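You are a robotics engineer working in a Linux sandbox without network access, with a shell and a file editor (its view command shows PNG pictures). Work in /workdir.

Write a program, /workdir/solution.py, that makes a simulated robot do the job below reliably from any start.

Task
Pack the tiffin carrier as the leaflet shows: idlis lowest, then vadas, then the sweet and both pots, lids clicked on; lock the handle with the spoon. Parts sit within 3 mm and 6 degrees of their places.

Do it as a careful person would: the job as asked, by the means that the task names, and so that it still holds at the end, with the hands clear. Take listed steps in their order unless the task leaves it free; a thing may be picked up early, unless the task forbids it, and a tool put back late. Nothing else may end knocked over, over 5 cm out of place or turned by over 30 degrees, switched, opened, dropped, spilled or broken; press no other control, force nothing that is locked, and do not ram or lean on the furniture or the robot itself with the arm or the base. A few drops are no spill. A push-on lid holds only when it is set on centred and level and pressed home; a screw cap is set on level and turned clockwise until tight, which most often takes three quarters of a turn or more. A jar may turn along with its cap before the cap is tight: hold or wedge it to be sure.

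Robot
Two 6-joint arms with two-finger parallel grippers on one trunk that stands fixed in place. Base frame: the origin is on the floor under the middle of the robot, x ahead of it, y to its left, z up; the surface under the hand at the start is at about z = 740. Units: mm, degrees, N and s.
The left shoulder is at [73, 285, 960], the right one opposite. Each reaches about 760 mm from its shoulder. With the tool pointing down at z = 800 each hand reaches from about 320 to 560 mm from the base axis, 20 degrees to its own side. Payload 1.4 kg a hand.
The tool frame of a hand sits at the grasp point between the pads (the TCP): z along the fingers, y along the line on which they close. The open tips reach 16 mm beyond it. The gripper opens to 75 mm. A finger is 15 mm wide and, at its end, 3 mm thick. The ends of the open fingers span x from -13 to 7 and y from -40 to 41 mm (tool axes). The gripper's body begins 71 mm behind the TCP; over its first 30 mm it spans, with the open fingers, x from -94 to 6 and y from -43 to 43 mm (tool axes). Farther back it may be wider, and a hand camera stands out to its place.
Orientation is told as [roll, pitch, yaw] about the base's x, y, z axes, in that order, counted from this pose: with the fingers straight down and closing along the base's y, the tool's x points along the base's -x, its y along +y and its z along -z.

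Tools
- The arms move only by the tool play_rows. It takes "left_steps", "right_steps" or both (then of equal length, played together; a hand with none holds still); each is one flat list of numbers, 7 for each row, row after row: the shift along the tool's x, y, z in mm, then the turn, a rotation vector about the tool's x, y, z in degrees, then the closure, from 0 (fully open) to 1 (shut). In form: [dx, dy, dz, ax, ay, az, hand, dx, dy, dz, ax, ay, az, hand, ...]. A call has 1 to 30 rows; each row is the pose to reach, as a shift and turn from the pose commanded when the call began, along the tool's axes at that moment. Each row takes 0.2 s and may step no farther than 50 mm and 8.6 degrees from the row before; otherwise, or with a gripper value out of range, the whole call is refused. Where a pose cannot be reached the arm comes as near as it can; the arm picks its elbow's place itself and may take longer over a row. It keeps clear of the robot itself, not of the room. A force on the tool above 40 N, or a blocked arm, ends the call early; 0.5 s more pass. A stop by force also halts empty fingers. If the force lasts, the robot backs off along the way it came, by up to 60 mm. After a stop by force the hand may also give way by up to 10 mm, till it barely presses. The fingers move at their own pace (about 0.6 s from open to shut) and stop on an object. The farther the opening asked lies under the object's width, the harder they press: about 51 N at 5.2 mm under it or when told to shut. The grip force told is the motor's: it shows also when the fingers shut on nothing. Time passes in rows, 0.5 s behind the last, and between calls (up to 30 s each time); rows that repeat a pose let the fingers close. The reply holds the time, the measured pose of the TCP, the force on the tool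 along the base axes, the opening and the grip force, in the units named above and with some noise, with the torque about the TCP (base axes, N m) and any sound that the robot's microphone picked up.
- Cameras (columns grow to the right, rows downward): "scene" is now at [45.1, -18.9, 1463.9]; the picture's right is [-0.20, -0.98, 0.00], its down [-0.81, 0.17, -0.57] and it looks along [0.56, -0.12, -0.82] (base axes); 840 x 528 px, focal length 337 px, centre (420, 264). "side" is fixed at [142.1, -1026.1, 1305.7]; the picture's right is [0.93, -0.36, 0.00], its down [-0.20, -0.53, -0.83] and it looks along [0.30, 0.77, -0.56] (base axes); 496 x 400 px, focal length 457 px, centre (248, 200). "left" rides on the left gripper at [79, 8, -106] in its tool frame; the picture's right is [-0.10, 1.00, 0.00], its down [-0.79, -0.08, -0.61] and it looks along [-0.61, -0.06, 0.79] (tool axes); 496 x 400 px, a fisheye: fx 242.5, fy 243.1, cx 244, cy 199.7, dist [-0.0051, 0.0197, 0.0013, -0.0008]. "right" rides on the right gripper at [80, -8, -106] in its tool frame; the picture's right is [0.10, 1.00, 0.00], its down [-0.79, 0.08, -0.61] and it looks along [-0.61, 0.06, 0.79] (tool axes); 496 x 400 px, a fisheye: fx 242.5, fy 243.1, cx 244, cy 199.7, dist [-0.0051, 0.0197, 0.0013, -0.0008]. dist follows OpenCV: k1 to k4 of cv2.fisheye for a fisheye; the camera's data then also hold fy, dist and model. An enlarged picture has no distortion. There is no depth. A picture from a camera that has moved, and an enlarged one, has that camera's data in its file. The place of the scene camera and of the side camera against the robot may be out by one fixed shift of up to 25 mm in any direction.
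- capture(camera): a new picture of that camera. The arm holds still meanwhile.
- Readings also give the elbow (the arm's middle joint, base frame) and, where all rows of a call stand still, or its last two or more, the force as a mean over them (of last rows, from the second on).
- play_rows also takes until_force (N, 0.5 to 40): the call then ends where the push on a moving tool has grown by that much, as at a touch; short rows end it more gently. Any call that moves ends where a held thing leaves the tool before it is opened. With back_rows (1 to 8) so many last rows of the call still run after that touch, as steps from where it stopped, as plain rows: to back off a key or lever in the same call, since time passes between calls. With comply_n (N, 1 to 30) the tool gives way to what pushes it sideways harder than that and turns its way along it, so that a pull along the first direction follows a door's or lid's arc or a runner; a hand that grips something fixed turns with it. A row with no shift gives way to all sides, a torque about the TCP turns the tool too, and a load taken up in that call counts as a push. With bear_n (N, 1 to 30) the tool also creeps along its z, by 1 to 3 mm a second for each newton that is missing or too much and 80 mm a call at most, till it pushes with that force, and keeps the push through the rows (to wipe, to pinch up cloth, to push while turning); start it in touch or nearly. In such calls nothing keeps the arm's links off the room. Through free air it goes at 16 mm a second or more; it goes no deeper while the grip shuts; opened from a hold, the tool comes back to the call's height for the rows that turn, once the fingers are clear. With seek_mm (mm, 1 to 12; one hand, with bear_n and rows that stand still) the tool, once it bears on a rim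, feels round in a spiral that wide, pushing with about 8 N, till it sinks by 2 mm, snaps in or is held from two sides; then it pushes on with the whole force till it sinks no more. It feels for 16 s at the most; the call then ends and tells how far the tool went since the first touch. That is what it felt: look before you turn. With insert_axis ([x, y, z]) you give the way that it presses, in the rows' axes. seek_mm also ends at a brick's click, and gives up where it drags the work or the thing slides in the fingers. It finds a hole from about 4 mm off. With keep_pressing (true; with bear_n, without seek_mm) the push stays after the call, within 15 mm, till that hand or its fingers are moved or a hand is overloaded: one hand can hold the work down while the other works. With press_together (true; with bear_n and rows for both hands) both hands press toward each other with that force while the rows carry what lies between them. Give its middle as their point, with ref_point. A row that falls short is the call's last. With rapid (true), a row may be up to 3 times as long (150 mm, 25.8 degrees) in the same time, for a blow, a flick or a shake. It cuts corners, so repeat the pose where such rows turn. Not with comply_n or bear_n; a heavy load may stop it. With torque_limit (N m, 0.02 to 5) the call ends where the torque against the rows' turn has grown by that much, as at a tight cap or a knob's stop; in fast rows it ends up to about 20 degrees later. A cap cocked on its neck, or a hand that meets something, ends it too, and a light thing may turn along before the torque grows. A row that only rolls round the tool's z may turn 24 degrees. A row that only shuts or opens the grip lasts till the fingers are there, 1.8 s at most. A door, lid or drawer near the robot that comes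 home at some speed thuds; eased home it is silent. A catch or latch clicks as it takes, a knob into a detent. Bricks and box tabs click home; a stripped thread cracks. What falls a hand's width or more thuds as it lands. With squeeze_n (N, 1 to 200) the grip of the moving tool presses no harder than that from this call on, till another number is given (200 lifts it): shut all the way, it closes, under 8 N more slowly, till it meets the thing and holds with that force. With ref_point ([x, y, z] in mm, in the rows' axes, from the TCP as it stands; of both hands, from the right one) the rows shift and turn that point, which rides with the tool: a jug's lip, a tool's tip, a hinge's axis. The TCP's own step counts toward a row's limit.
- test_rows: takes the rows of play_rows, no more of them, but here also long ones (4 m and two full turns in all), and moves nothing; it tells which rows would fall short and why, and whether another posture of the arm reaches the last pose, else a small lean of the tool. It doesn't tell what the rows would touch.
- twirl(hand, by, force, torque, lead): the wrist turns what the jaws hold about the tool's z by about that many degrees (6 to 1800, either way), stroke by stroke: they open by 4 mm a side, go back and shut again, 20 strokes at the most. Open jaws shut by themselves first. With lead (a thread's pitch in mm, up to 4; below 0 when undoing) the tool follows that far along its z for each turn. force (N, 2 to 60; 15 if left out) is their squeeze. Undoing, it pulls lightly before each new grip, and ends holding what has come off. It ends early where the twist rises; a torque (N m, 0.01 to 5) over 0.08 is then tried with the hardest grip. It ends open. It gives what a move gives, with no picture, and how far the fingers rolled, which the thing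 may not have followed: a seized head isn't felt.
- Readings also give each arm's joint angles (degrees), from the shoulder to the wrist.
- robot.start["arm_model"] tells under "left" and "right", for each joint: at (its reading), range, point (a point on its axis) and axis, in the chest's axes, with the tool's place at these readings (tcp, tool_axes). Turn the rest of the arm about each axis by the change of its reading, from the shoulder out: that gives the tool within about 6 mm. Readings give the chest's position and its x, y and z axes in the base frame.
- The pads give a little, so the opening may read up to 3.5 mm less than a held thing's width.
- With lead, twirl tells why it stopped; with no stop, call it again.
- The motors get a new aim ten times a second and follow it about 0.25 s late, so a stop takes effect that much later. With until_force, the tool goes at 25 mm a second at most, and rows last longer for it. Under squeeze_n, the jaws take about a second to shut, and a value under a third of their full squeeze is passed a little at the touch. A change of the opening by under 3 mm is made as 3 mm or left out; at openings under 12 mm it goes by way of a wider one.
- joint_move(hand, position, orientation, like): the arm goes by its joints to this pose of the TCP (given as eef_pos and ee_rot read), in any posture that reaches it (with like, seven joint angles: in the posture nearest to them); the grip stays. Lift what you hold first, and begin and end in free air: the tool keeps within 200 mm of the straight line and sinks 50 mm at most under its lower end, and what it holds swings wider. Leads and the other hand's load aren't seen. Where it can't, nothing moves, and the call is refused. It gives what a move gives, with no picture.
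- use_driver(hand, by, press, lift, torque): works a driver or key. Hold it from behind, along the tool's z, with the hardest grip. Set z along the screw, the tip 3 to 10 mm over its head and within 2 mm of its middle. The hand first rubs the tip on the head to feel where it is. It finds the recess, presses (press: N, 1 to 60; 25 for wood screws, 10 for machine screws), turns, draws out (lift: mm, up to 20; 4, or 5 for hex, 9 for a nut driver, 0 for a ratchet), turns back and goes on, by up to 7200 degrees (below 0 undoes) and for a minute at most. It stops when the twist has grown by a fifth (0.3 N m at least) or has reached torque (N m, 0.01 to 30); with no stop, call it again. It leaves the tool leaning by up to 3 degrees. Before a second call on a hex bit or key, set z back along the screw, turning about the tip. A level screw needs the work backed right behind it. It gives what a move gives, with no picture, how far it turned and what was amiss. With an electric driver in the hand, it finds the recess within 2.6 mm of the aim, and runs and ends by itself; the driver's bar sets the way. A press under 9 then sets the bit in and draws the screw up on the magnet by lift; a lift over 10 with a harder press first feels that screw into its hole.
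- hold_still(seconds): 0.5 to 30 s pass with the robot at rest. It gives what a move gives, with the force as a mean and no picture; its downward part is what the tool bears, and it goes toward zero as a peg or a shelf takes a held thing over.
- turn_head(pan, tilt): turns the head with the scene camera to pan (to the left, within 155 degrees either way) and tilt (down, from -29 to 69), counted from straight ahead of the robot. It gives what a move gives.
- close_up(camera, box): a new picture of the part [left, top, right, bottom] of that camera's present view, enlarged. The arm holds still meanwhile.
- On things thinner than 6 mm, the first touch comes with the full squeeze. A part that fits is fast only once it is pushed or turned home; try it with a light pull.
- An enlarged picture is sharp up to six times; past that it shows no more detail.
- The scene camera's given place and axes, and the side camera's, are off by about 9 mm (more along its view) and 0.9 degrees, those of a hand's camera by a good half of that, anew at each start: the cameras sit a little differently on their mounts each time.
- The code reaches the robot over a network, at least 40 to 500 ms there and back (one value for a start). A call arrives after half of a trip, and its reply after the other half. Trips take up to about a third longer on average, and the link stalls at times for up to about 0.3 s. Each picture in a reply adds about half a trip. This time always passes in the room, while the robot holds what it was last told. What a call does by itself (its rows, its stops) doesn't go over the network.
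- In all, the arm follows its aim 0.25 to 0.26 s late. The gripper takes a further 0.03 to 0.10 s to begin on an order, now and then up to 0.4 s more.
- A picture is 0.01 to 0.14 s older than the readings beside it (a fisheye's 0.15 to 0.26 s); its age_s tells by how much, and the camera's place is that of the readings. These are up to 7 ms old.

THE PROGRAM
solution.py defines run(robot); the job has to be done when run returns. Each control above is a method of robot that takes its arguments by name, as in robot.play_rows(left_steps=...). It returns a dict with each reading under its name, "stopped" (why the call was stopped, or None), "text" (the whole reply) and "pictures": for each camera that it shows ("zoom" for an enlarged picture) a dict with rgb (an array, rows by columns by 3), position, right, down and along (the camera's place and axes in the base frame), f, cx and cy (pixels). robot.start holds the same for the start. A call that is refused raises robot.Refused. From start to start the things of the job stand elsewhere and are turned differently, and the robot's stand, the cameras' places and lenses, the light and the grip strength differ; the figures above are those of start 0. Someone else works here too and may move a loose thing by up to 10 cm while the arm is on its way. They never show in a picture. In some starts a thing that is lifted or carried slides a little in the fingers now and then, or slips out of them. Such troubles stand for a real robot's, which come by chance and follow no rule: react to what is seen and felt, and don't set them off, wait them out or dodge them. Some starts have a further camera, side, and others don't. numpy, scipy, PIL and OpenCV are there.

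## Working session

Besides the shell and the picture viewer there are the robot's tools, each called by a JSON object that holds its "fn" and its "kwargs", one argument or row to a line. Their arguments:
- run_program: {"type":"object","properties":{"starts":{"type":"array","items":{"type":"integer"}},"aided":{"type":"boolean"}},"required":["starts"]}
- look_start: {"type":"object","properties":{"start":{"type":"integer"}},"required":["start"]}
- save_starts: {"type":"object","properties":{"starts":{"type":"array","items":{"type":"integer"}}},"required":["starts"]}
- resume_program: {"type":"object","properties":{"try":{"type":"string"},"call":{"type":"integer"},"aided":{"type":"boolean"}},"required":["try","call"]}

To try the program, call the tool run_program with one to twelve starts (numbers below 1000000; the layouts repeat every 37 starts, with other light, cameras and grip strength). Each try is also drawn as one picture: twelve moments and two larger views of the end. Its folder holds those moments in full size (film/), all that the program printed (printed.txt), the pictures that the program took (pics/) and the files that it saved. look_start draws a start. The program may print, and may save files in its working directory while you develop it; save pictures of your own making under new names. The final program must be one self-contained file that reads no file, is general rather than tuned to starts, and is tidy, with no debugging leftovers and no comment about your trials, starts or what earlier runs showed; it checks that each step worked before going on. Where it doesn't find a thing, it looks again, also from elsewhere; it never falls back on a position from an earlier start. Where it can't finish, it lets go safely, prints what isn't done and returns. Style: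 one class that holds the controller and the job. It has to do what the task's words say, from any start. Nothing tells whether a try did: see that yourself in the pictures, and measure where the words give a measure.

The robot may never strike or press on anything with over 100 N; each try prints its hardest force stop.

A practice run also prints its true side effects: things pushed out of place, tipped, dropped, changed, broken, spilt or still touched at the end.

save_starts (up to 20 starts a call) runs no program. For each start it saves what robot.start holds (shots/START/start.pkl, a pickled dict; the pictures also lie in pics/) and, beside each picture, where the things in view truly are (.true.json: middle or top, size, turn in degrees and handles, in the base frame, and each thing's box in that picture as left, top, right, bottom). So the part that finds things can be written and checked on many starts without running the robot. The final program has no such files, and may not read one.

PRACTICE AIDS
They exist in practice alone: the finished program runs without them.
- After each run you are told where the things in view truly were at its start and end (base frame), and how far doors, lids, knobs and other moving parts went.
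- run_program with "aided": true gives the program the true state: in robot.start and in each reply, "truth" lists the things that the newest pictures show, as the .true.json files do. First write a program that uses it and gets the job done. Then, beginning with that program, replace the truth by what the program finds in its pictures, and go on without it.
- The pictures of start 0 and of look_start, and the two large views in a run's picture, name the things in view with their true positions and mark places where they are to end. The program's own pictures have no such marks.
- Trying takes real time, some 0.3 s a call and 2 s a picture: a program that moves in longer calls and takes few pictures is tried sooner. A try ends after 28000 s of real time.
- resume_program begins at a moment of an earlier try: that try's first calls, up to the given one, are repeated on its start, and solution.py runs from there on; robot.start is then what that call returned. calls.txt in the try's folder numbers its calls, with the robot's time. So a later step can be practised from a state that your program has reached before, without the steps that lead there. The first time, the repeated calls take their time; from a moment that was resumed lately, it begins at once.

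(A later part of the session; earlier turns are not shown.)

```bash
cd /workdir; cat src/g_control.py src/h_look.py
```

```text
# ---------------------------------------------------------------- the robot and its job

class Trouble(Exception):
    """A step did not work."""


def raised(T, height):
    return shifted(T, height * UP)


def turns_of(shape):
    """The turns after which a shape looks the same."""
    return [pose(yaw=yaw) for yaw in np.arange(0, 360, shape.period or 10)]


class TiffinPacker:
    PARKED = {"left": [70, -10, 105, 70, 0, 0], "right": [-85, -10, 105, 70, 0, 0]}
    HEAD_POSES = ((-15, 55), (-38, 58), (8, 58))
    FREE, TRIES = 1e3, 5

    def __init__(self, robot):
        self.robot, self.world, self.things, self.buried = robot, Estimate(), [], set()
        self.arms, self.cameras, self.lenses, self.mounts, self.command = {}, {}, {}, {}, {}
        self.held = dict.fromkeys(HANDS)
        self.closure = dict.fromkeys(HANDS, 0.0)
        self.lead = {hand: np.zeros(6) for hand in HANDS}
        self.fields = DistanceField(FINGER, 1.5), DistanceField(PALM + CAMERA_ARM, 3.0)
        self.reply, self.view, self.tins = robot.start, None, []
        self.frame, self.frame_place, self.current, self.fallen = None, None, None, None
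        for hand in HANDS:
            shoulder = self.world.add(Body(pose(SHOULDER[hand])), [10, 5, 5, 0.5, 0.8, 0.2])
            self.arms[hand] = self.world.add(Arm(shoulder), np.r_[Arm.OFFSET, Arm.PLAY])
            self.lenses[hand], self.command[hand] = robot.start["pictures"][hand], self.reading(hand)
            self.mounts[hand] = inverse(self.reading(hand)) @ camera_pose(self.lenses[hand])
            self.cameras[hand] = self.world.add(Body(self.mounts[hand], self.arms[hand]), [6, 6, 6, 0.45, 0.45, 0.45])
        self.cameras["scene"] = self.world.add(Body(np.eye(4)), np.ones(6))
        self.take_in(robot.start)

    # ------------------------------------------------------------ moving

    def reading(self, hand):
        R = Rotation.from_euler("xyz", self.reply[hand + "_ee_rot"], degrees=True).as_matrix()
        return pose(self.reply[hand + "_eef_pos"], R @ TOOL_DOWN)

    def take_in(self, reply):
        self.reply = reply
        for hand, arm in self.arms.items():
            self.world.move_arm(arm, joints_for(shifted(self.reading(hand), -SHOULDER[hand])))
            arm.gap = reply[hand + "_finger_gap"]

    def joints(self, hand, T):
        """What the joints read when the tool truly is at T."""
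        arm = self.arms[hand]
        return joints_for(inverse(arm.parent.pose) @ T) - arm.offsets

    def play(self, hand, path, **options):
        """Moves the tool through true poses, one row for each; returns whether it ran to the end."""
        aims = []
        for T in path:
            q = np.clip(self.joints(hand, T) + self.lead[hand], JOINT_LOW - 2, JOINT_HIGH + 2)
            aim, last = shifted(arm_chain(q)[0], SHOULDER[hand]), aims[-1] if aims else self.command[hand]
            count = steps_between(last, aim, 45, 8)
            aims += [blend(last, aim, (i + 1) / count) for i in range(count)]
        for first in range(0, len(aims), 20):
            rows = [np.r_[to_vector(inverse(self.command[hand]) @ aim), self.closure[hand]]
                    for aim in aims[first:first + 20]]
            self.take_in(self.robot.play_rows(**{hand + "_steps": np.ravel(rows).tolist()}, **options))
            self.command[hand] = aims[first + len(rows) - 1]
            if self.reply["stopped"] or "bear_n" in options:
                self.command[hand], self.lead[hand] = self.reading(hand), np.zeros(6)
            self.check_hold(hand)
            if self.reply["stopped"]:
                return False
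        return True

    def check_hold(self, hand):
        thing = self.held[hand]
        if thing is not None and (self.arms[hand].gap < thing.shape.least_gap or self.reply[hand + "_finger_force"] < 0.6
                                  or "left the tool" in (self.reply["stopped"] or "")):
            self.let_go(hand)
            self.fallen = hand, thing
            raise Trouble(f"the {thing.kind} slipped out of the fingers")

    def glide(self, hand, T, step=12.0, **options):
        """Moves in a straight line, by so many millimetres a row."""
        start = self.arms[hand].pose
        count = steps_between(start, T, step, 4)
        return self.play(hand, [blend(start, T, (i + 1) / count) for i in range(count)], **options)

    def miss(self, hand, T):
        way = to_vector(inverse(self.arms[hand].pose) @ T)
        return np.hypot(np.linalg.norm(way[:3]), np.linalg.norm(way[3:]))

    def settle(self, hand, T, within=0.8, tries=6):
        """The soft joints stop short; lets the command lead until the tool is there or is held back."""
        arm, lead = self.arms[hand], self.lead[hand].copy()
        for _ in range(tries):
            miss = self.miss(hand, T)
            if miss < within:
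                break
            self.lead[hand] += min(0.6, 3 / miss) * (self.joints(hand, T) - arm.read)
            self.play(hand, [T])
            against = unit(arm.position - T[:3, 3]) @ self.reply[hand + "_wrist_force"]
            if against > 6 and self.miss(hand, T) > max(miss - 0.7, 2.5):
                self.lead[hand] = lead
                break
        return self.miss(hand, T)

    def feel(self, hand, T, step=4.0):
        """Goes straight to a pose, giving up at a firm touch; returns whether it got there."""
        for _ in range(3):
            miss = self.miss(hand, T)
            if self.glide(hand, T, step, until_force=7):
                break
            if self.miss(hand, T) > max(miss - 1.5, 3.5):
                return False
        return self.settle(hand, T, 2, 4) < 3.5

    def reach(self, hand, T, within=0.8, step=8.0, tries=6):
        if self.miss(hand, T) > 3:
            self.glide(hand, T, step)
        return self.settle(hand, T, within, tries)

    def set_gap(self, hand, gap, **options):
        """Works the fingers while the arm's command stays as it is."""
        self.closure[hand] = float(np.clip(1 - gap / FULL_GAP, 0, 1))
        self.take_in(self.robot.play_rows(**{hand + "_steps": ([0.0] * 6 + [self.closure[hand]]) * 2}, **options))

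    def let_go(self, hand):
        thing, self.held[hand] = self.held[hand], None
        if thing is not None:
            self.world.attach(thing, None)

    # ------------------------------------------------------------ keeping clear

    def links(self, hand, q):
        """Balls that cover the forearm and the wrist: their middles and radii."""
        arm = self.arms[hand]
        _, (_, _, elbow, pitch, wrist, _), axes = arm_chain(q + arm.offsets)
        middles = np.vstack([np.linspace(elbow, pitch, 7), wrist, wrist + 65 * axes[4]])
        return moved(arm.parent.pose, middles), np.array([50] * 7 + [42, 45])

    def things_skin(self, without=(), near=None):
        """Points on the things that stand about."""
        points = np.vstack([np.zeros((0, 3))] + [
            moved(thing.pose, thing.shape.skin) for thing in self.things if thing not in without
            and thing not in self.held.values() and (thing not in self.buried or thing.kind == "tin")])
        return points if near is None else points[np.linalg.norm((points - near)[:, :2], axis=1) < 330]

    def obstacles(self, hand):
        """Points on all that the hand must not touch, the other arm and its load included."""
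        other = HANDS[hand == "left"]
        middles, radii = self.links(other, self.arms[other].read)
        load = self.held[other]
        return np.vstack([self.things_skin(), (middles[:, None] + radii[:, None, None] * BALL).reshape(-1, 3),
                          moved(self.arms[other].pose, GRIPPER_SKIN)] + ([moved(load.pose, load.shape.skin)] if load else []))

    def clearance(self, hand, T, gap, points, own=None, floor=-np.inf):
        """The least room round the arm in mm, with nearness to a joint's stop counted in.

        own are points that only the fingers may touch. Stops early once the room is under floor.
        """
        q = self.joints(hand, T)
        corners = moved(T, gripper_corners(gap))
        heights = corners[:, 2] - TABLE
        room = min(3 * (joint_margin(q) - 1), 30 * heights[:48].min(), heights[48:].min() - 2,
                   np.hypot(*(corners - SHOULDER[hand])[:, :2].T).min() - 100)
        if room <= max(floor, 0):
            return room
        local = moved(inverse(T), points)
        room = min(room, self.fields[0].nearest(np.c_[local[:, 0], np.abs(local[:, 1]) - gap / 2, local[:, 2]]))
        if room <= floor:
            return room
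        if own is not None:
            points, local = np.vstack([points, own]), np.vstack([local, moved(inverse(T), own)])
        middles, radii = self.links(hand, q)
        tall = points[points[:, 2] > (middles[:, 2] - radii).min() - 30][::2]
        return min(room, self.fields[1].nearest(local) - 1,
                   (cdist(middles, tall).min(1, initial=self.FREE) - radii).min())

    def room_along(self, hand, poses, gap, points, own=None, floor=-np.inf):
        room = np.inf
        for T in poses:
            room = min(room, self.clearance(hand, T, gap, points, own, floor))
            if room <= floor:
                break
        return room

    def routes(self, hand, goal):
        """Ways to a goal, the short ones first, as lists of poses about 20 mm or 5 degrees apart."""
        shoulder = self.arms[hand].parent.position
        start, end = (to_polar(shifted(T, -shoulder)) for T in (self.arms[hand].pose, goal))

        def within_reach(v, height, radius=np.inf):
            v = np.r_[v[0], min(v[1], radius), max(v[2], height), v[3:]]
            while v[1] > 250 and self.joints(hand, shifted(from_polar(v), shoulder))[2] < JOINT_LOW[2] + 3:
                v[1] -= 8
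            return v

        top = max(start[2], end[2])
        corners = [[]] + [[within_reach(start, top + rise), within_reach(end, top + rise)] for rise in (0, 40, 90)]
        for height, radius in product((-60, 10, 55, 110), (np.inf, 380, 300)):
            corners.append([within_reach(start, height), within_reach(start, height, radius),
                            within_reach(end, height, radius), within_reach(end, height)])
        for vias in corners:
            path = []
            for a, b in zip([start] + vias, vias + [end]):
                count = max(steps_between(from_polar(a), from_polar(b), 20, 5), int(np.abs(b - a)[[0, 3]].max() / 5))
                path += list(np.linspace(a, b, count + 1)[1:]) if np.abs(b - a).max() > 0.01 else []
            yield [shifted(from_polar(v), shoulder) for v in path or [end]]

    def travel(self, hand, goal):
        """Goes to a pose by a way that keeps the hand and its load clear of everything."""
        arm, load, points = self.arms[hand], self.held[hand], self.obstacles(hand)
        tree = cKDTree(points)

        def room(T):
            free = self.clearance(hand, T, arm.gap, points)
            if load is None or free < 0:
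                return free
            skin = moved(T @ load.local, load.shape.skin[::1 + len(load.shape.skin) // 200])
            return min(free, tree.query(skin, distance_upper_bound=40)[0].min() - 1, skin[:, 2].min() - TABLE)

        def lowest(T):
            return min(T[2, 3] - 15, np.inf if load is None else (T @ load.local)[2, 3]) - TABLE

        ends = [(T[:3, 3], room(T), lowest(T)) for T in (arm.pose, goal)]
        best, best_spare = None, -16.0
        for path in self.routes(hand, goal):
            spare = np.inf
            for T in path:
                away = [np.linalg.norm(T[:3, 3] - at) for at, _, _ in ends]
                need = min([22] + [min(0.7 * end[1], end[1]) - 1.5 + 0.1 * way for way, end in zip(away, ends)])
                height = min([62] + [end[2] - 3 + 0.4 * way for way, end in zip(away, ends)])
                free = room(T)
                spare = min(spare, free - need if free > min(need, 0.5) else -np.inf, 0.15 * (lowest(T) - height))
                if spare <= best_spare:
                    break
            if spare > best_spare:
                best, best_spare = path, spare
            if spare >= 0:
                break
        if best is None:
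            raise Trouble(f"no clear way for the {hand} arm")
        if load is not None and len(best) > 2:
            best = [blend(arm.pose, best[0], 0.4)] + best[:-1] + [blend(best[-2], best[-1], 0.6), best[-1]]
        self.lead[hand] *= 0.5
        if not self.play(hand, best + best[-1:]):
            raise Trouble(f"the {hand} arm was stopped on its way: {self.reply['stopped']}")

    def park(self, hand):
        arm = self.arms[hand]
        if np.abs(arm.read - self.PARKED[hand]).max() > 6:
            self.travel(hand, arm.parent.pose @ arm_chain(self.PARKED[hand] + arm.offsets)[0])

    def make_way(self, hand):
        """Takes the other arm out of this one's room."""
        self.park(HANDS[hand == "left"])

    # ------------------------------------------------------------ looking

    def picture(self, camera, centre=None, half=0.0):
        """A whole picture, or one enlarged to half millimetres round a point."""
        if centre is None:
            lens = self.robot.capture(camera=camera)["pictures"][camera]
        else:
            whole, point = self.lenses[camera], moved(inverse(self.cameras[camera].pose), centre)
            size = np.array(whole["rgb"].shape[1::-1], float)
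            reach = np.clip(half * whole["f"] / np.linalg.norm(point), size[1] / 12, 0.36 * size[1])
            reach = reach * np.array([size[0] / size[1] if camera == "scene" else 1, 1])
            middle = np.clip(project(whole, point)[0], reach + 1, size - reach - 1)
            lens = self.robot.close_up(camera=camera, box=np.r_[middle - reach, middle + reach].tolist())["pictures"]["zoom"]
        if camera in HANDS:
            read = camera_pose(lens) @ inverse(self.mounts[camera])
            self.world.move_arm(self.arms[camera], joints_for(shifted(read, -SHOULDER[camera])))
        return smoothed(lens)

    def screens(self, camera):
        """The solids that can hide things, in a camera's axes."""
        into = inverse(self.cameras[camera].pose)
        planes = [moved_planes(into @ arm.pose, gripper_planes(arm.gap)) for arm in self.arms.values()]
        planes += [moved_planes(into @ thing.pose, thing.shape.planes) for thing in self.things
                   if thing not in self.buried and np.linalg.norm(thing.position - self.cameras[camera].position) < (
                       2000 if camera == "scene" else 520)]
        return np.concatenate(planes)

    def measure(self, camera, lens, body, shape, screens, least=0.42):
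        """Matches one shape in a picture and takes in the result, if it is convincing.

        Where a thing fits poorly, tries whether it has been nudged or has slid in the fingers.
        """
        eye = self.cameras[camera]

        def attempt():
            fit = match(lens, shape, inverse(eye.pose) @ body.pose, self.world.spread(body, eye), screens)
            return fit if fit and fit.line.share > 0.22 and fit.score > least and fit.surprise < 36 else None

        best = attempt()
        if body.kind and (best is None or best.score < 0.62 or best.surprise > 14):
            known = self.world.covariance.copy()
            self.world.loosen(self.frame if body in self.tins else body,
                              [5, 5, 4, 4, 4, 5] if body in self.held.values() else [6, 6, 0.2, 0.1, 0.1, 5])
            wider = attempt()
            if wider and wider.score > (max(best.score + 0.08 * (best.surprise < 14), 0.5) if best else 0.55):
                best = wider
            else:
                self.world.covariance = known
        if best:
            self.world.update(body, eye, best.change, best.information)
        return best

    def look(self, camera, things, centre=None, half=0.0):
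        """Takes a picture and measures these things in it, in turn; returns those that were found."""
        lens, screens = self.picture(camera, centre, half), self.screens(camera)
        return [thing for thing in things if self.measure(camera, lens, thing, thing.shape, screens)]

    def look_at(self, camera, thing):
        """Looks closely at one thing; returns whether it is there."""
        middle = moved(thing.pose, 0.5 * thing.shape.height * UP)
        doubt = np.sqrt(np.trace(self.world.spread(thing, self.cameras[camera])[:3, :3]))
        half = np.hypot(thing.shape.radius, 0.5 * thing.shape.height) + 22 + 2 * doubt
        lens, screens = self.picture(camera, middle, half), self.screens(camera)
        if not self.measure(camera, lens, thing, thing.shape, screens):
            return False
        if thing.shape.spun and thing.parent is None:
            yaw, gain = best_turn(lens, thing.shape, inverse(self.cameras[camera].pose) @ thing.pose)
            if abs(yaw) > 5 and gain > 0.06:
                self.world.rename(thing, pose(yaw=yaw))
                self.world.loosen(thing, [2, 2, 0, 0, 0, 3])
                self.measure(camera, lens, thing, thing.shape, screens)
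        return True

    def loose(self, *kinds):
        """The things of these kinds that are not yet packed."""
        return [thing for thing in self.things if thing.kind in kinds and thing.parent is None]

    def rest_on(self, thing, support, height, within=0.3):
        """Takes in that a thing stands level at this height on the table (None) or on another thing."""
        local = thing.pose if support is None else inverse(support.pose) @ thing.pose
        self.world.constrain(thing, support, pose(np.r_[local[:2, 3], height], yaw=heading(local[:, 0])),
                             [self.FREE, self.FREE, within, within / 2, within / 2, self.FREE])

    def turn_head(self, pan, tilt):
        self.take_in(self.robot.turn_head(pan=pan, tilt=tilt))
        self.lenses["scene"] = self.picture("scene")
        self.world.put(self.cameras["scene"], camera_pose(self.lenses["scene"]), [14, 14, 14, 0.8, 0.8, 0.8])

    def sightings(self, kinds):
        """Finds things of these kinds on the table, each place once, the surest first: kind, pose, picture."""
        eye = self.cameras["scene"].pose
        self.view = PlanView(self.picture("scene"), eye)
        zooms, trials = [], []
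        for kind in kinds:
            shape = SHAPES[kind]
            spare = 5 - shape.count if kind in ("tin", "lid", "frame") else 3 * (kind in ("handle", "spoon"))
            for score, T in self.view.candidates(shape.mark, shape.count + spare):
                if not shape.grips:
                    trials.append((2 + score, kind, T, None))
                    continue
                T = raised(T, {"spoon": 11, "idli": 4, "vada": 4}.get(kind, 0))
                middle = moved(T, shape.mark.height * UP)
                zoom = next((lens for at, lens in zooms if np.linalg.norm(project(lens, moved(inverse(eye), middle))
                                                                        - at) < 120), None)
                if zoom is None:
                    zoom = self.picture("scene", middle, 200)
                    zooms.append((project(zoom, moved(inverse(eye), middle)), zoom))
                fit, T = recognise(zoom, eye, shape, T)
                if fit > 0.4 and not (self.tins and np.linalg.norm((T[:3, 3] - self.frame.position)[:2]) < 75):
                    trials.append((fit + 0.3 * score, kind, T, zoom))
        found = []
        for _, kind, T, zoom in sorted(trials, key=lambda trial: -trial[0]):
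            room = SHAPES[kind].count - sum(thing.kind == kind and thing.parent is not None for thing in self.things)
            sight = unit(T[:3, 3] + SHAPES[kind].mark.height * UP - eye[:3, 3])
            if sum(kind == other[0] for other in found) < room and all(
                    np.linalg.norm(sight - other[3]) > 0.025 or not (zoom and other[2]) for other in found):
                found.append((kind, T, zoom, sight))
        return [each[:3] for each in found]

    def survey(self, kinds):
        """Brings the list of things up to date with the head camera; returns the things it saw."""
        for hand in HANDS:
            self.park(hand)
        eye, seen = self.cameras["scene"], []
        sightings = self.sightings(kinds)
        apart = lambda thing, T: np.linalg.norm((thing.position - T[:3, 3])[:2])
        for kind, T, zoom in sorted(sightings, key=lambda s: min((apart(t, s[1]) for t in self.loose(s[0])), default=0)):
            known = [thing for thing in self.loose(kind) if thing not in seen]
            thing = min(known, key=lambda thing: apart(thing, T), default=None)
            if thing is None:
                thing = self.world.add(Body(T, kind=kind), np.ones(6))
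                self.things.append(thing)
            seen.append(thing)
            if known and zoom is None:
                continue
            self.world.put(thing, inverse(eye.pose) @ T, [8, 8, 8, 2, 2, 3], eye)
            self.world.attach(thing, None)
            self.stand(thing)
            if zoom is not None:
                self.measure("scene", zoom, thing, thing.shape, ())
        return seen

    def stand(self, thing):
        """Takes in at what height a loose thing stands: on the table, on the tray or on the spoon's rest."""
        height = 0.0
        for below in self.loose("tray", "rest"):
            local = moved(inverse(below.pose), thing.position)
            if below is not thing and (np.abs(local[:2]) < below.shape.footprint[:, :2].max(0)).all():
                height = {"tray": 4.0, "rest": 11.0}[below.kind]
        if thing.kind == "spoon" and not self.loose("rest"):
            height = 11.0
        self.rest_on(thing, None, TABLE + height, 0.6 if height else 0.25)

    def find_all(self):
        """Finds every thing of the job, from other places of the head if need be."""
        kinds = sorted((kind for kind, shape in SHAPES.items() if shape.count), key=lambda kind: bool(SHAPES[kind].grips))
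        for pan, tilt in self.HEAD_POSES:
            self.turn_head(pan, tilt)
            self.survey(kinds)
            missing = [kind for kind in kinds if len(self.loose(kind)) < SHAPES[kind].count]
            if not missing:
                self.frame = self.loose("frame")[0]
                rest = self.world.add(Body(self.loose("spoon")[0].pose @ pose((17, 0, -11)), kind="rest"), np.zeros(6))
                self.things.append(rest)
                return
        raise Trouble("did not find: " + ", ".join(missing))

    def find_again(self, thing):
        alike = ("tin", "lid") if self.tins else ("tin", "lid", "frame")
        kinds = alike if thing.kind in alike else (thing.kind,)
        for attempt, (pan, tilt) in enumerate(self.HEAD_POSES):
            if attempt:
                self.turn_head(pan, tilt)
            if thing in self.survey(kinds):
                return
        raise Trouble(f"lost the {thing.kind}")

    def find_stack(self):
        """Finds the frame with its tins again, should it have been moved."""
        for hand in HANDS:
            self.park(hand)
        top = ([self.tins[-1]] + [thing for thing in self.things if thing.kind == "lid" and thing.parent])[-1]
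        for doubt in (0, 30):
            self.world.loosen(self.frame, [doubt, doubt, 0, 0, 0, 0])
            if self.look_at("scene", top) and self.look_at("scene", self.frame):
                return
        raise Trouble("lost the carrier")

    def viewpoint(self, hand, centre, ways, distances, avoid=np.zeros((0, 3))):
        """The tool pose with most room from which the camera sees a point along one of these ways."""
        points, mount, options = np.vstack([self.obstacles(hand), avoid]), self.cameras[hand].local, []
        azimuth = heading(centre - SHOULDER[hand])
        for way, distance, off_axis, yaw in product(ways, distances, (6, 18), range(-90, 91, 15)):
            sight, across = turn(1, -off_axis) @ UP, along(azimuth + yaw + 90)
            R = Rotation.align_vectors([unit(way), across], [sight, (0, 1, 0)], [np.inf, 1])[0].as_matrix()
            T = pose(centre - distance * unit(way) - R @ mount[:3, 3], R)
            options.append((0.03 * abs(yaw) + 0.02 * distance + 0.01 * self.miss(hand, T), T))
        best, best_value = None, -np.inf
        for cost, T in sorted(options, key=lambda option: option[0]):
            room = min(self.clearance(hand, T, self.arms[hand].gap, points), 25) if 25 - cost > best_value else 0
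            if room > 8 and room - cost > best_value:
                best, best_value = T, room - cost
        if best is None:
            raise Trouble(f"no place for the {hand} camera to look from")
        return best

    def calibrate(self, hand):
        """Learns how the camera sits on the hand and how far the joints are off their readings."""
        arm, inward = self.arms[hand], -20 if hand == "left" else 10
        self.make_way(hand)
        for i, (swing, yaw, tilt, side) in enumerate(((0, 0, 8, 0), (0, 60, 20, 0), (0, -60, 5, 0), (10, 0, 30, 20))):
            polar = [inward + swing, 340 + 3 * tilt, 35, yaw, tilt, side]
            self.travel(hand, shifted(from_polar(polar), SHOULDER[hand]))
            if i < 3:
                self.set_gap(hand, (18, 45, 72)[i])
                lens = self.picture(hand, moved(arm.pose, [-8, 0, -5]), 30 + 0.8 * arm.gap)
                self.measure(hand, lens, arm, finger_outline(arm.gap), (), least=0.5)
            near = [thing for thing in self.things if thing.shape.grips
                    and np.linalg.norm(thing.position - self.cameras[hand].position) < 520]
            rank = {"tin": 0, "lid": 0, "cap": 1, "laddoo": 1, "frame": 1, "handle": 2}
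            self.look(hand, sorted(near, key=lambda thing: rank.get(thing.kind, 3)))
```

```bash
cd /workdir; cat src/i_carry.py
```

```text
    # ------------------------------------------------------------ choosing grips and places

    def hover(self, thing, grip):
        """How far above a grip the fingertips are well clear of the thing."""
        return min(thing.shape.height, 60 + grip[2, 3]) - moved(grip, [0, 0, 15])[2] + 24

    def opening(self, thing):
        """How wide the fingers go round a thing; in a tin there is little room."""
        return thing.shape.width + 7 if thing.parent is not None and thing.shape.pinch else thing.shape.opening

    def best_of(self, hand, thing, grip, poses, points, rises, gap):
        """Of these poses of a thing, the one in which a grip has most room: that room and the pose."""
        best = (-5.0, None)
        for T in sorted(poses, key=lambda T: abs(wrap(heading(-(T @ grip)[:, 0]) - heading(T[:3, 3] - SHOULDER[hand])))):
            own = moved(T, thing.shape.skin[::3]) if thing.shape.height > 45 else None
            room = self.room_along(hand, [raised(T @ grip, rises[0])], gap, points, own, best[0])
            if room > best[0]:
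                room = min(room, self.room_along(hand, [raised(T @ grip, rise) for rise in rises[1:]], gap, points,
                                                 None, best[0]))
            if room > best[0]:
                best = (room, T)
            if room > 14:
                break
        return best

    def ways_to_take(self, thing, ways, at=None):
        """Rates hands and grips for a thing as it lies, or as it would lie at another pose."""
        at = thing.pose if at is None else at
        points, rated = self.things_skin([thing], at[:3, 3]), []
        for way in ways:
            rise = self.hover(thing, way.grip)
            room, T = self.best_of(way.hand, thing, way.grip, [at @ S for S in turns_of(thing.shape)],
                                   points, (0, rise, rise / 2), self.opening(thing))
            if T is not None:
                rated.append(SimpleNamespace(**{**vars(way), "take_room": room, "symmetry": inverse(at) @ T}))
        return rated

    def ways_to_put(self, thing, ways, place, rise):
        """Rates hands and grips for setting a thing down at a place, coming from this high above; the best first."""
        points, rated = self.things_skin([thing], place[:3, 3]), []
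        for way in ways:
            room, T = self.best_of(way.hand, thing, way.grip, [place @ S for S in turns_of(thing.shape)],
                                   points, (0, rise, rise / 3, 2 * rise / 3), thing.shape.width + 6)
            if T is not None:
                rated.append(SimpleNamespace(**{**vars(way), "put_room": room, "place": T}))
        return sorted(rated, key=lambda way: -way.put_room)

    def tuned(self, thing, way, rise):
        """Searches round a way of setting down a round thing for the turn, lean and pad point with most room."""
        pinch, place, points = thing.shape.pinch, way.place, self.things_skin([thing], way.place[:3, 3])
        here = np.r_[0, to_polar(way.grip)[4:], 0]
        low, high = [-40, -10, -pinch.side, -pinch.play], [40, 50, pinch.side, pinch.play]
        for scale in (1, 1, 1, 0.5, 0.5):
            for trial in np.unique(np.clip(here + scale * np.array(list(product(
                    (-5, 0, 5), (-4, 0, 4), (-2, 0, 2), (-2, 0, 2)))), low, high), axis=0):
                T, grip = place @ pose(yaw=trial[0]), pinch.grip(*trial[1:])
                room = self.room_along(way.hand, [raised(T @ grip, rise * share) for share in (0, 1, 0.33, 0.67)],
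                                       thing.shape.width + 6, points, floor=way.put_room + 0.1)
                if room > way.put_room + 0.1:
                    here, way = trial, SimpleNamespace(hand=way.hand, grip=grip, place=T, put_room=room)
        return way

    @staticmethod
    def merit(way):
        """Room counts most; then an upright hand, whose camera sees more."""
        return (min(way.take_room, 8) + min(way.put_room, 12) + 0.1 * min(way.take_room, way.put_room, 20)
                - 0.03 * abs(lean(way.grip) - 160))

    @staticmethod
    def all_ways(grips, hands=HANDS):
        return [SimpleNamespace(hand=hand, grip=grip) for hand in hands for grip in grips]

    def keep_free(self):
        """Circles on the table that must stay free round the frame: its own, and that of the leaning hand."""
        spot = self.frame_place
        return [] if spot is None else [(spot[:3, 3], 66.0), (moved(spot, [0, -135, 0]), 35.0)]

    def spots(self, thing):
        """Free places on the table for a thing, those with most room round them and nearest to it first."""
        shape, space = thing.shape, self.view.space([other for other in self.things if other is not thing])
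        spine = np.outer(np.linspace(-1, 1, 7), [shape.footprint[:, 0].max() - shape.breadth, 0, 0])
        zones, options = [] if thing is self.frame else self.keep_free(), []
        for x, y in product(range(240, 660, 20), range(-600, 440, 20)):
            for yaw in range(0, shape.period or 1, 30) if space([x, y])[0] > shape.breadth + 14 else ():
                T = pose((x, y, TABLE), yaw=yaw)
                room = min([space(moved(T, spine)).min()] + [
                    np.linalg.norm((moved(T, spine) - centre)[:, :2], axis=1).min() - radius
                    for centre, radius in zones]) - shape.breadth
                if room > 14:
                    options.append((min(room, 45) - 0.08 * np.linalg.norm(T[:3, 3] - thing.position), T))
        return [T for _, T in sorted(options, key=lambda option: -option[0])]

    def way_to_table(self, thing, ways, wanted=()):
        """One of these ways, with a free spot to put the thing from which one of the wanted ways can take it."""
        for spot in self.spots(thing):
            if wanted and not any(way.take_room > 8 for way in self.ways_to_take(thing, wanted[:4], spot)):
                continue
            way = max(self.ways_to_put(thing, ways, spot, 40), key=self.merit, default=None)
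            if way is not None and way.put_room > 8:
                return way
        raise Trouble(f"no free spot for the {thing.kind}")

    def move_aside(self, thing, wanted=()):
        """Moves a thing to a free spot, from which one of the wanted ways can take it."""
        ways = sorted(self.ways_to_take(thing, self.all_ways(thing.shape.grips)), key=lambda way: -way.take_room)
        if not ways or ways[0].take_room < 3:
            self.pull_nearer(thing)
            return
        ways = [way for way in ways if way.take_room >= min(10, 0.7 * ways[0].take_room)]
        way = self.way_to_table(thing, ways[::1 + len(ways) // 10], wanted)
        if self.take(thing, way):
            self.put_on_table(way.hand, way.place)

    def fetch(self, thing, place, rise, hands=HANDS, grips=None):
        """Takes a thing up in a grip that suits its place, by way of the table if need be.

        Returns the hand, and the turn against its place with which the thing is to be set down.
        """
        for _ in range(7):
            spot = place()
            ways = self.ways_to_put(thing, self.all_ways(grips or thing.shape.grips, hands), spot, rise)
            if ways and thing.shape.pinch and ways[0].put_room < 9:
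                firsts = ways[:2] + [way for way in ways[2:] if way.hand != ways[0].hand][:2] + ways[2:8:3]
                ways = sorted(ways + [self.tuned(thing, way, rise) for way in firsts], key=lambda way: -way.put_room)
            if not ways or ways[0].put_room < 1:
                raise Trouble(f"no grip suits the {thing.kind}'s place")
            ways = [way for way in ways if way.put_room >= min(9, 0.75 * ways[0].put_room)]
            way = max(self.ways_to_take(thing, ways), key=self.merit, default=None)
            if way is None or way.take_room < (3 if thing.parent is None else 1):
                self.move_aside(thing, ways)
            elif self.take(thing, way):
                return way.hand, inverse(spot) @ way.place
        raise Trouble(f"could not take up the {thing.kind}")

    # ------------------------------------------------------------ taking and putting

    def shut_on(self, hand, thing):
        """Shuts the fingers on a thing; returns whether they hold it."""
        arm, shape = self.arms[hand], thing.shape
        if shape.squeeze > SOFT:
            self.set_gap(hand, 0, squeeze_n=shape.squeeze)
            return shape.least_gap < arm.gap < shape.width + 5
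        # A squeeze limit is passed at the touch; an opening just under the food's width is not.
        for under in (1.5, 2.4, 3.4):
            self.set_gap(hand, shape.width - under, squeeze_n=SOFT)
            if self.reply[hand + "_finger_force"] > 2.2:
                return arm.gap < shape.width + 2
            self.set_gap(hand, shape.width + 4)
        return False

    def grasp(self, thing, way):
        """Grips a thing; returns False, knowing anew where it lies, if that did not work."""
        hand, arm = way.hand, self.arms[way.hand]
        self.make_way(hand)
        self.world.rename(thing, way.symmetry)
        planned, rise = thing.pose @ way.grip, self.hover(thing, way.grip)
        self.set_gap(hand, self.opening(thing))
        self.travel(hand, raised(planned, rise))
        if not self.look_at(hand, thing) and thing.parent is None:
            self.find_again(thing)
            return False
        if self.strayed(thing.pose @ way.grip, planned) > 14:
            return False
        for height in (rise, min(rise, 18)):
            if self.miss(hand, raised(thing.pose @ way.grip, height)) > 5:
                self.reach(hand, raised(thing.pose @ way.grip, height), within=2)
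                if not self.look_at(hand, thing) and thing.parent is None and height == rise:
                    self.find_again(thing)
                    return False
        self.settle(hand, raised(thing.pose @ way.grip, min(rise, 18)), within=2)
        self.reach(hand, thing.pose @ way.grip, within=0.9 if thing.shape.pinch else 1.4, step=5)
        if not self.shut_on(hand, thing):
            self.set_gap(hand, self.opening(thing))
            self.glide(hand, raised(arm.pose, rise))
            self.world.loosen(thing, [6, 6, 0.2, 0.1, 0.1, 6])
            return False
        self.world.attach(thing, arm)
        self.held[hand] = thing
        self.world.loosen(thing, [1.2, 1.2, 0.6, 1.5, 1.5, 1.5])
        self.world.constrain(arm, thing, way.grip, [self.FREE, 0.5] + [self.FREE] * 4)
        return True

    @staticmethod
    def strayed(A, B):
        way = to_vector(inverse(A) @ B)
        return max(np.linalg.norm(way[:3]), np.linalg.norm(way[3:]))

    def take(self, thing, way):
        if not self.grasp(thing, way):
            return False
        self.lift_clear(way.hand)
        self.look_at_load(way.hand)
        return True

    def lift_clear(self, hand):
        """Draws the hand straight up; a load between the uprights until it is above what it was set on."""
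        arm, load, height = self.arms[hand], self.held[hand], 30.0
        if load not in (None, self.frame) and np.linalg.norm((load.position - self.frame.position)[:2]) < 60:
            top = TABLE + UPRIGHT_TOP if load.shape.radius > 50 else self.tins[-1].position[2] + TIN_HEIGHT
            height = max(top + 15 - load.position[2], 5)
        self.glide(hand, raised(arm.pose, height), step=6)

    def look_at_load(self, hand):
        """Measures how a thing sits in the fingers, unless the camera has a tin's rim edge-on."""
        thing = self.held[hand]
        if thing.kind != "tin" or lean(thing.local) > 143:
            self.world.loosen(thing, [0.5] * 6)
            self.look_at(hand, thing)

    def tool_for(self, hand, place):
        """Where the tool has to be for its load to be at a place."""
        return place @ inverse(self.held[hand].local)

    def release(self, hand, rise, extra=6.0):
        """Opens the fingers a little and draws the hand straight up."""
        arm, width = self.arms[hand], self.held[hand].shape.width
        self.let_go(hand)
        self.set_gap(hand, max(arm.gap, width) + extra)
        start = arm.pose
        self.play(hand, [raised(start, height) for height in np.r_[2:13:3, 18:rise:8, rise]])

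    def put_on_table(self, hand, place):
        thing = self.held[hand]
        self.travel(hand, raised(self.tool_for(hand, place), 35))
        self.look_at_load(hand)
        self.reach(hand, raised(self.tool_for(hand, place), 7), within=2)
        self.glide(hand, raised(self.tool_for(hand, place), -2.5), step=2)
        self.release(hand, self.hover(thing, inverse(thing.local)), 14)
        self.world.loosen(thing, [2, 2, 3, 3, 3, 2])
        self.stand(thing)
        if not self.look_at(hand, thing):
            self.find_again(thing)

    def pull_nearer(self, thing):
        """Drags a tin by the inside of its rim, or the lid by its top, toward the nearer shoulder."""
        if thing.kind not in ("tin", "lid") or thing.parent is not None:
            raise Trouble(f"the {thing.kind} is out of reach")
        hand = min(HANDS, key=lambda hand: np.linalg.norm(thing.position - SHOULDER[hand]))
        radius, height, pad, press = (54, TIN_HEIGHT, (6.5, 0), 0) if thing.kind == "tin" else (40, 7.5, (6.5, 15), 6)
        outward, points = heading(thing.position - SHOULDER[hand]), self.things_skin([thing], thing.position)
        space = self.view.space([other for other in self.things if other is not thing])
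        touch = lambda way, tilt: grip(thing.position + radius * way + height * UP, pad, outward, tilt)
        options = []
        for off, length, tilt in product(range(-45, 46, 15), (30, 50, 70, 90), (40, 44, 48, 52, 56)):
            way = -along(outward + off)
            if space(thing.position + np.outer(np.linspace(10, length, 8), way)).min() > thing.shape.breadth + 5:
                stroke = [raised(touch(way, tilt), 35)] + [shifted(touch(way, tilt), far * way) for far in (0, length / 2, length)]
                room = self.room_along(hand, stroke, 0, points)
                if room > 2:
                    options.append((length * np.cos(off * DEG) + 3 * min(room, 12) - 0.2 * abs(off), way, length, tilt))
        if not options:
            raise Trouble(f"the {thing.kind} is out of reach")
        _, way, length, tilt = max(options, key=lambda option: option[0])
        self.make_way(hand)
        self.set_gap(hand, 0, squeeze_n=10)
        planned = touch(way, tilt)
        self.travel(hand, raised(planned, 35))
        if not self.look_at(hand, thing):
            self.find_again(thing)
        elif self.strayed(touch(way, tilt), planned) < 14:
            self.reach(hand, raised(touch(way, tilt), 20), within=3)
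            start = raised(touch(way, tilt), -press)
            self.reach(hand, start, within=press + 2, step=4, tries=3)
            self.glide(hand, shifted(start, length * way), step=5)
            self.glide(hand, raised(shifted(start, (length - 3) * way), 45))
            self.world.rename(thing, pose(inverse(thing.pose)[:3, :3] @ (length * way)))
            self.world.loosen(thing, [8, 8, 0, 0, 0, 3])
            if not self.look_at(hand, thing):
                self.find_again(thing)
```

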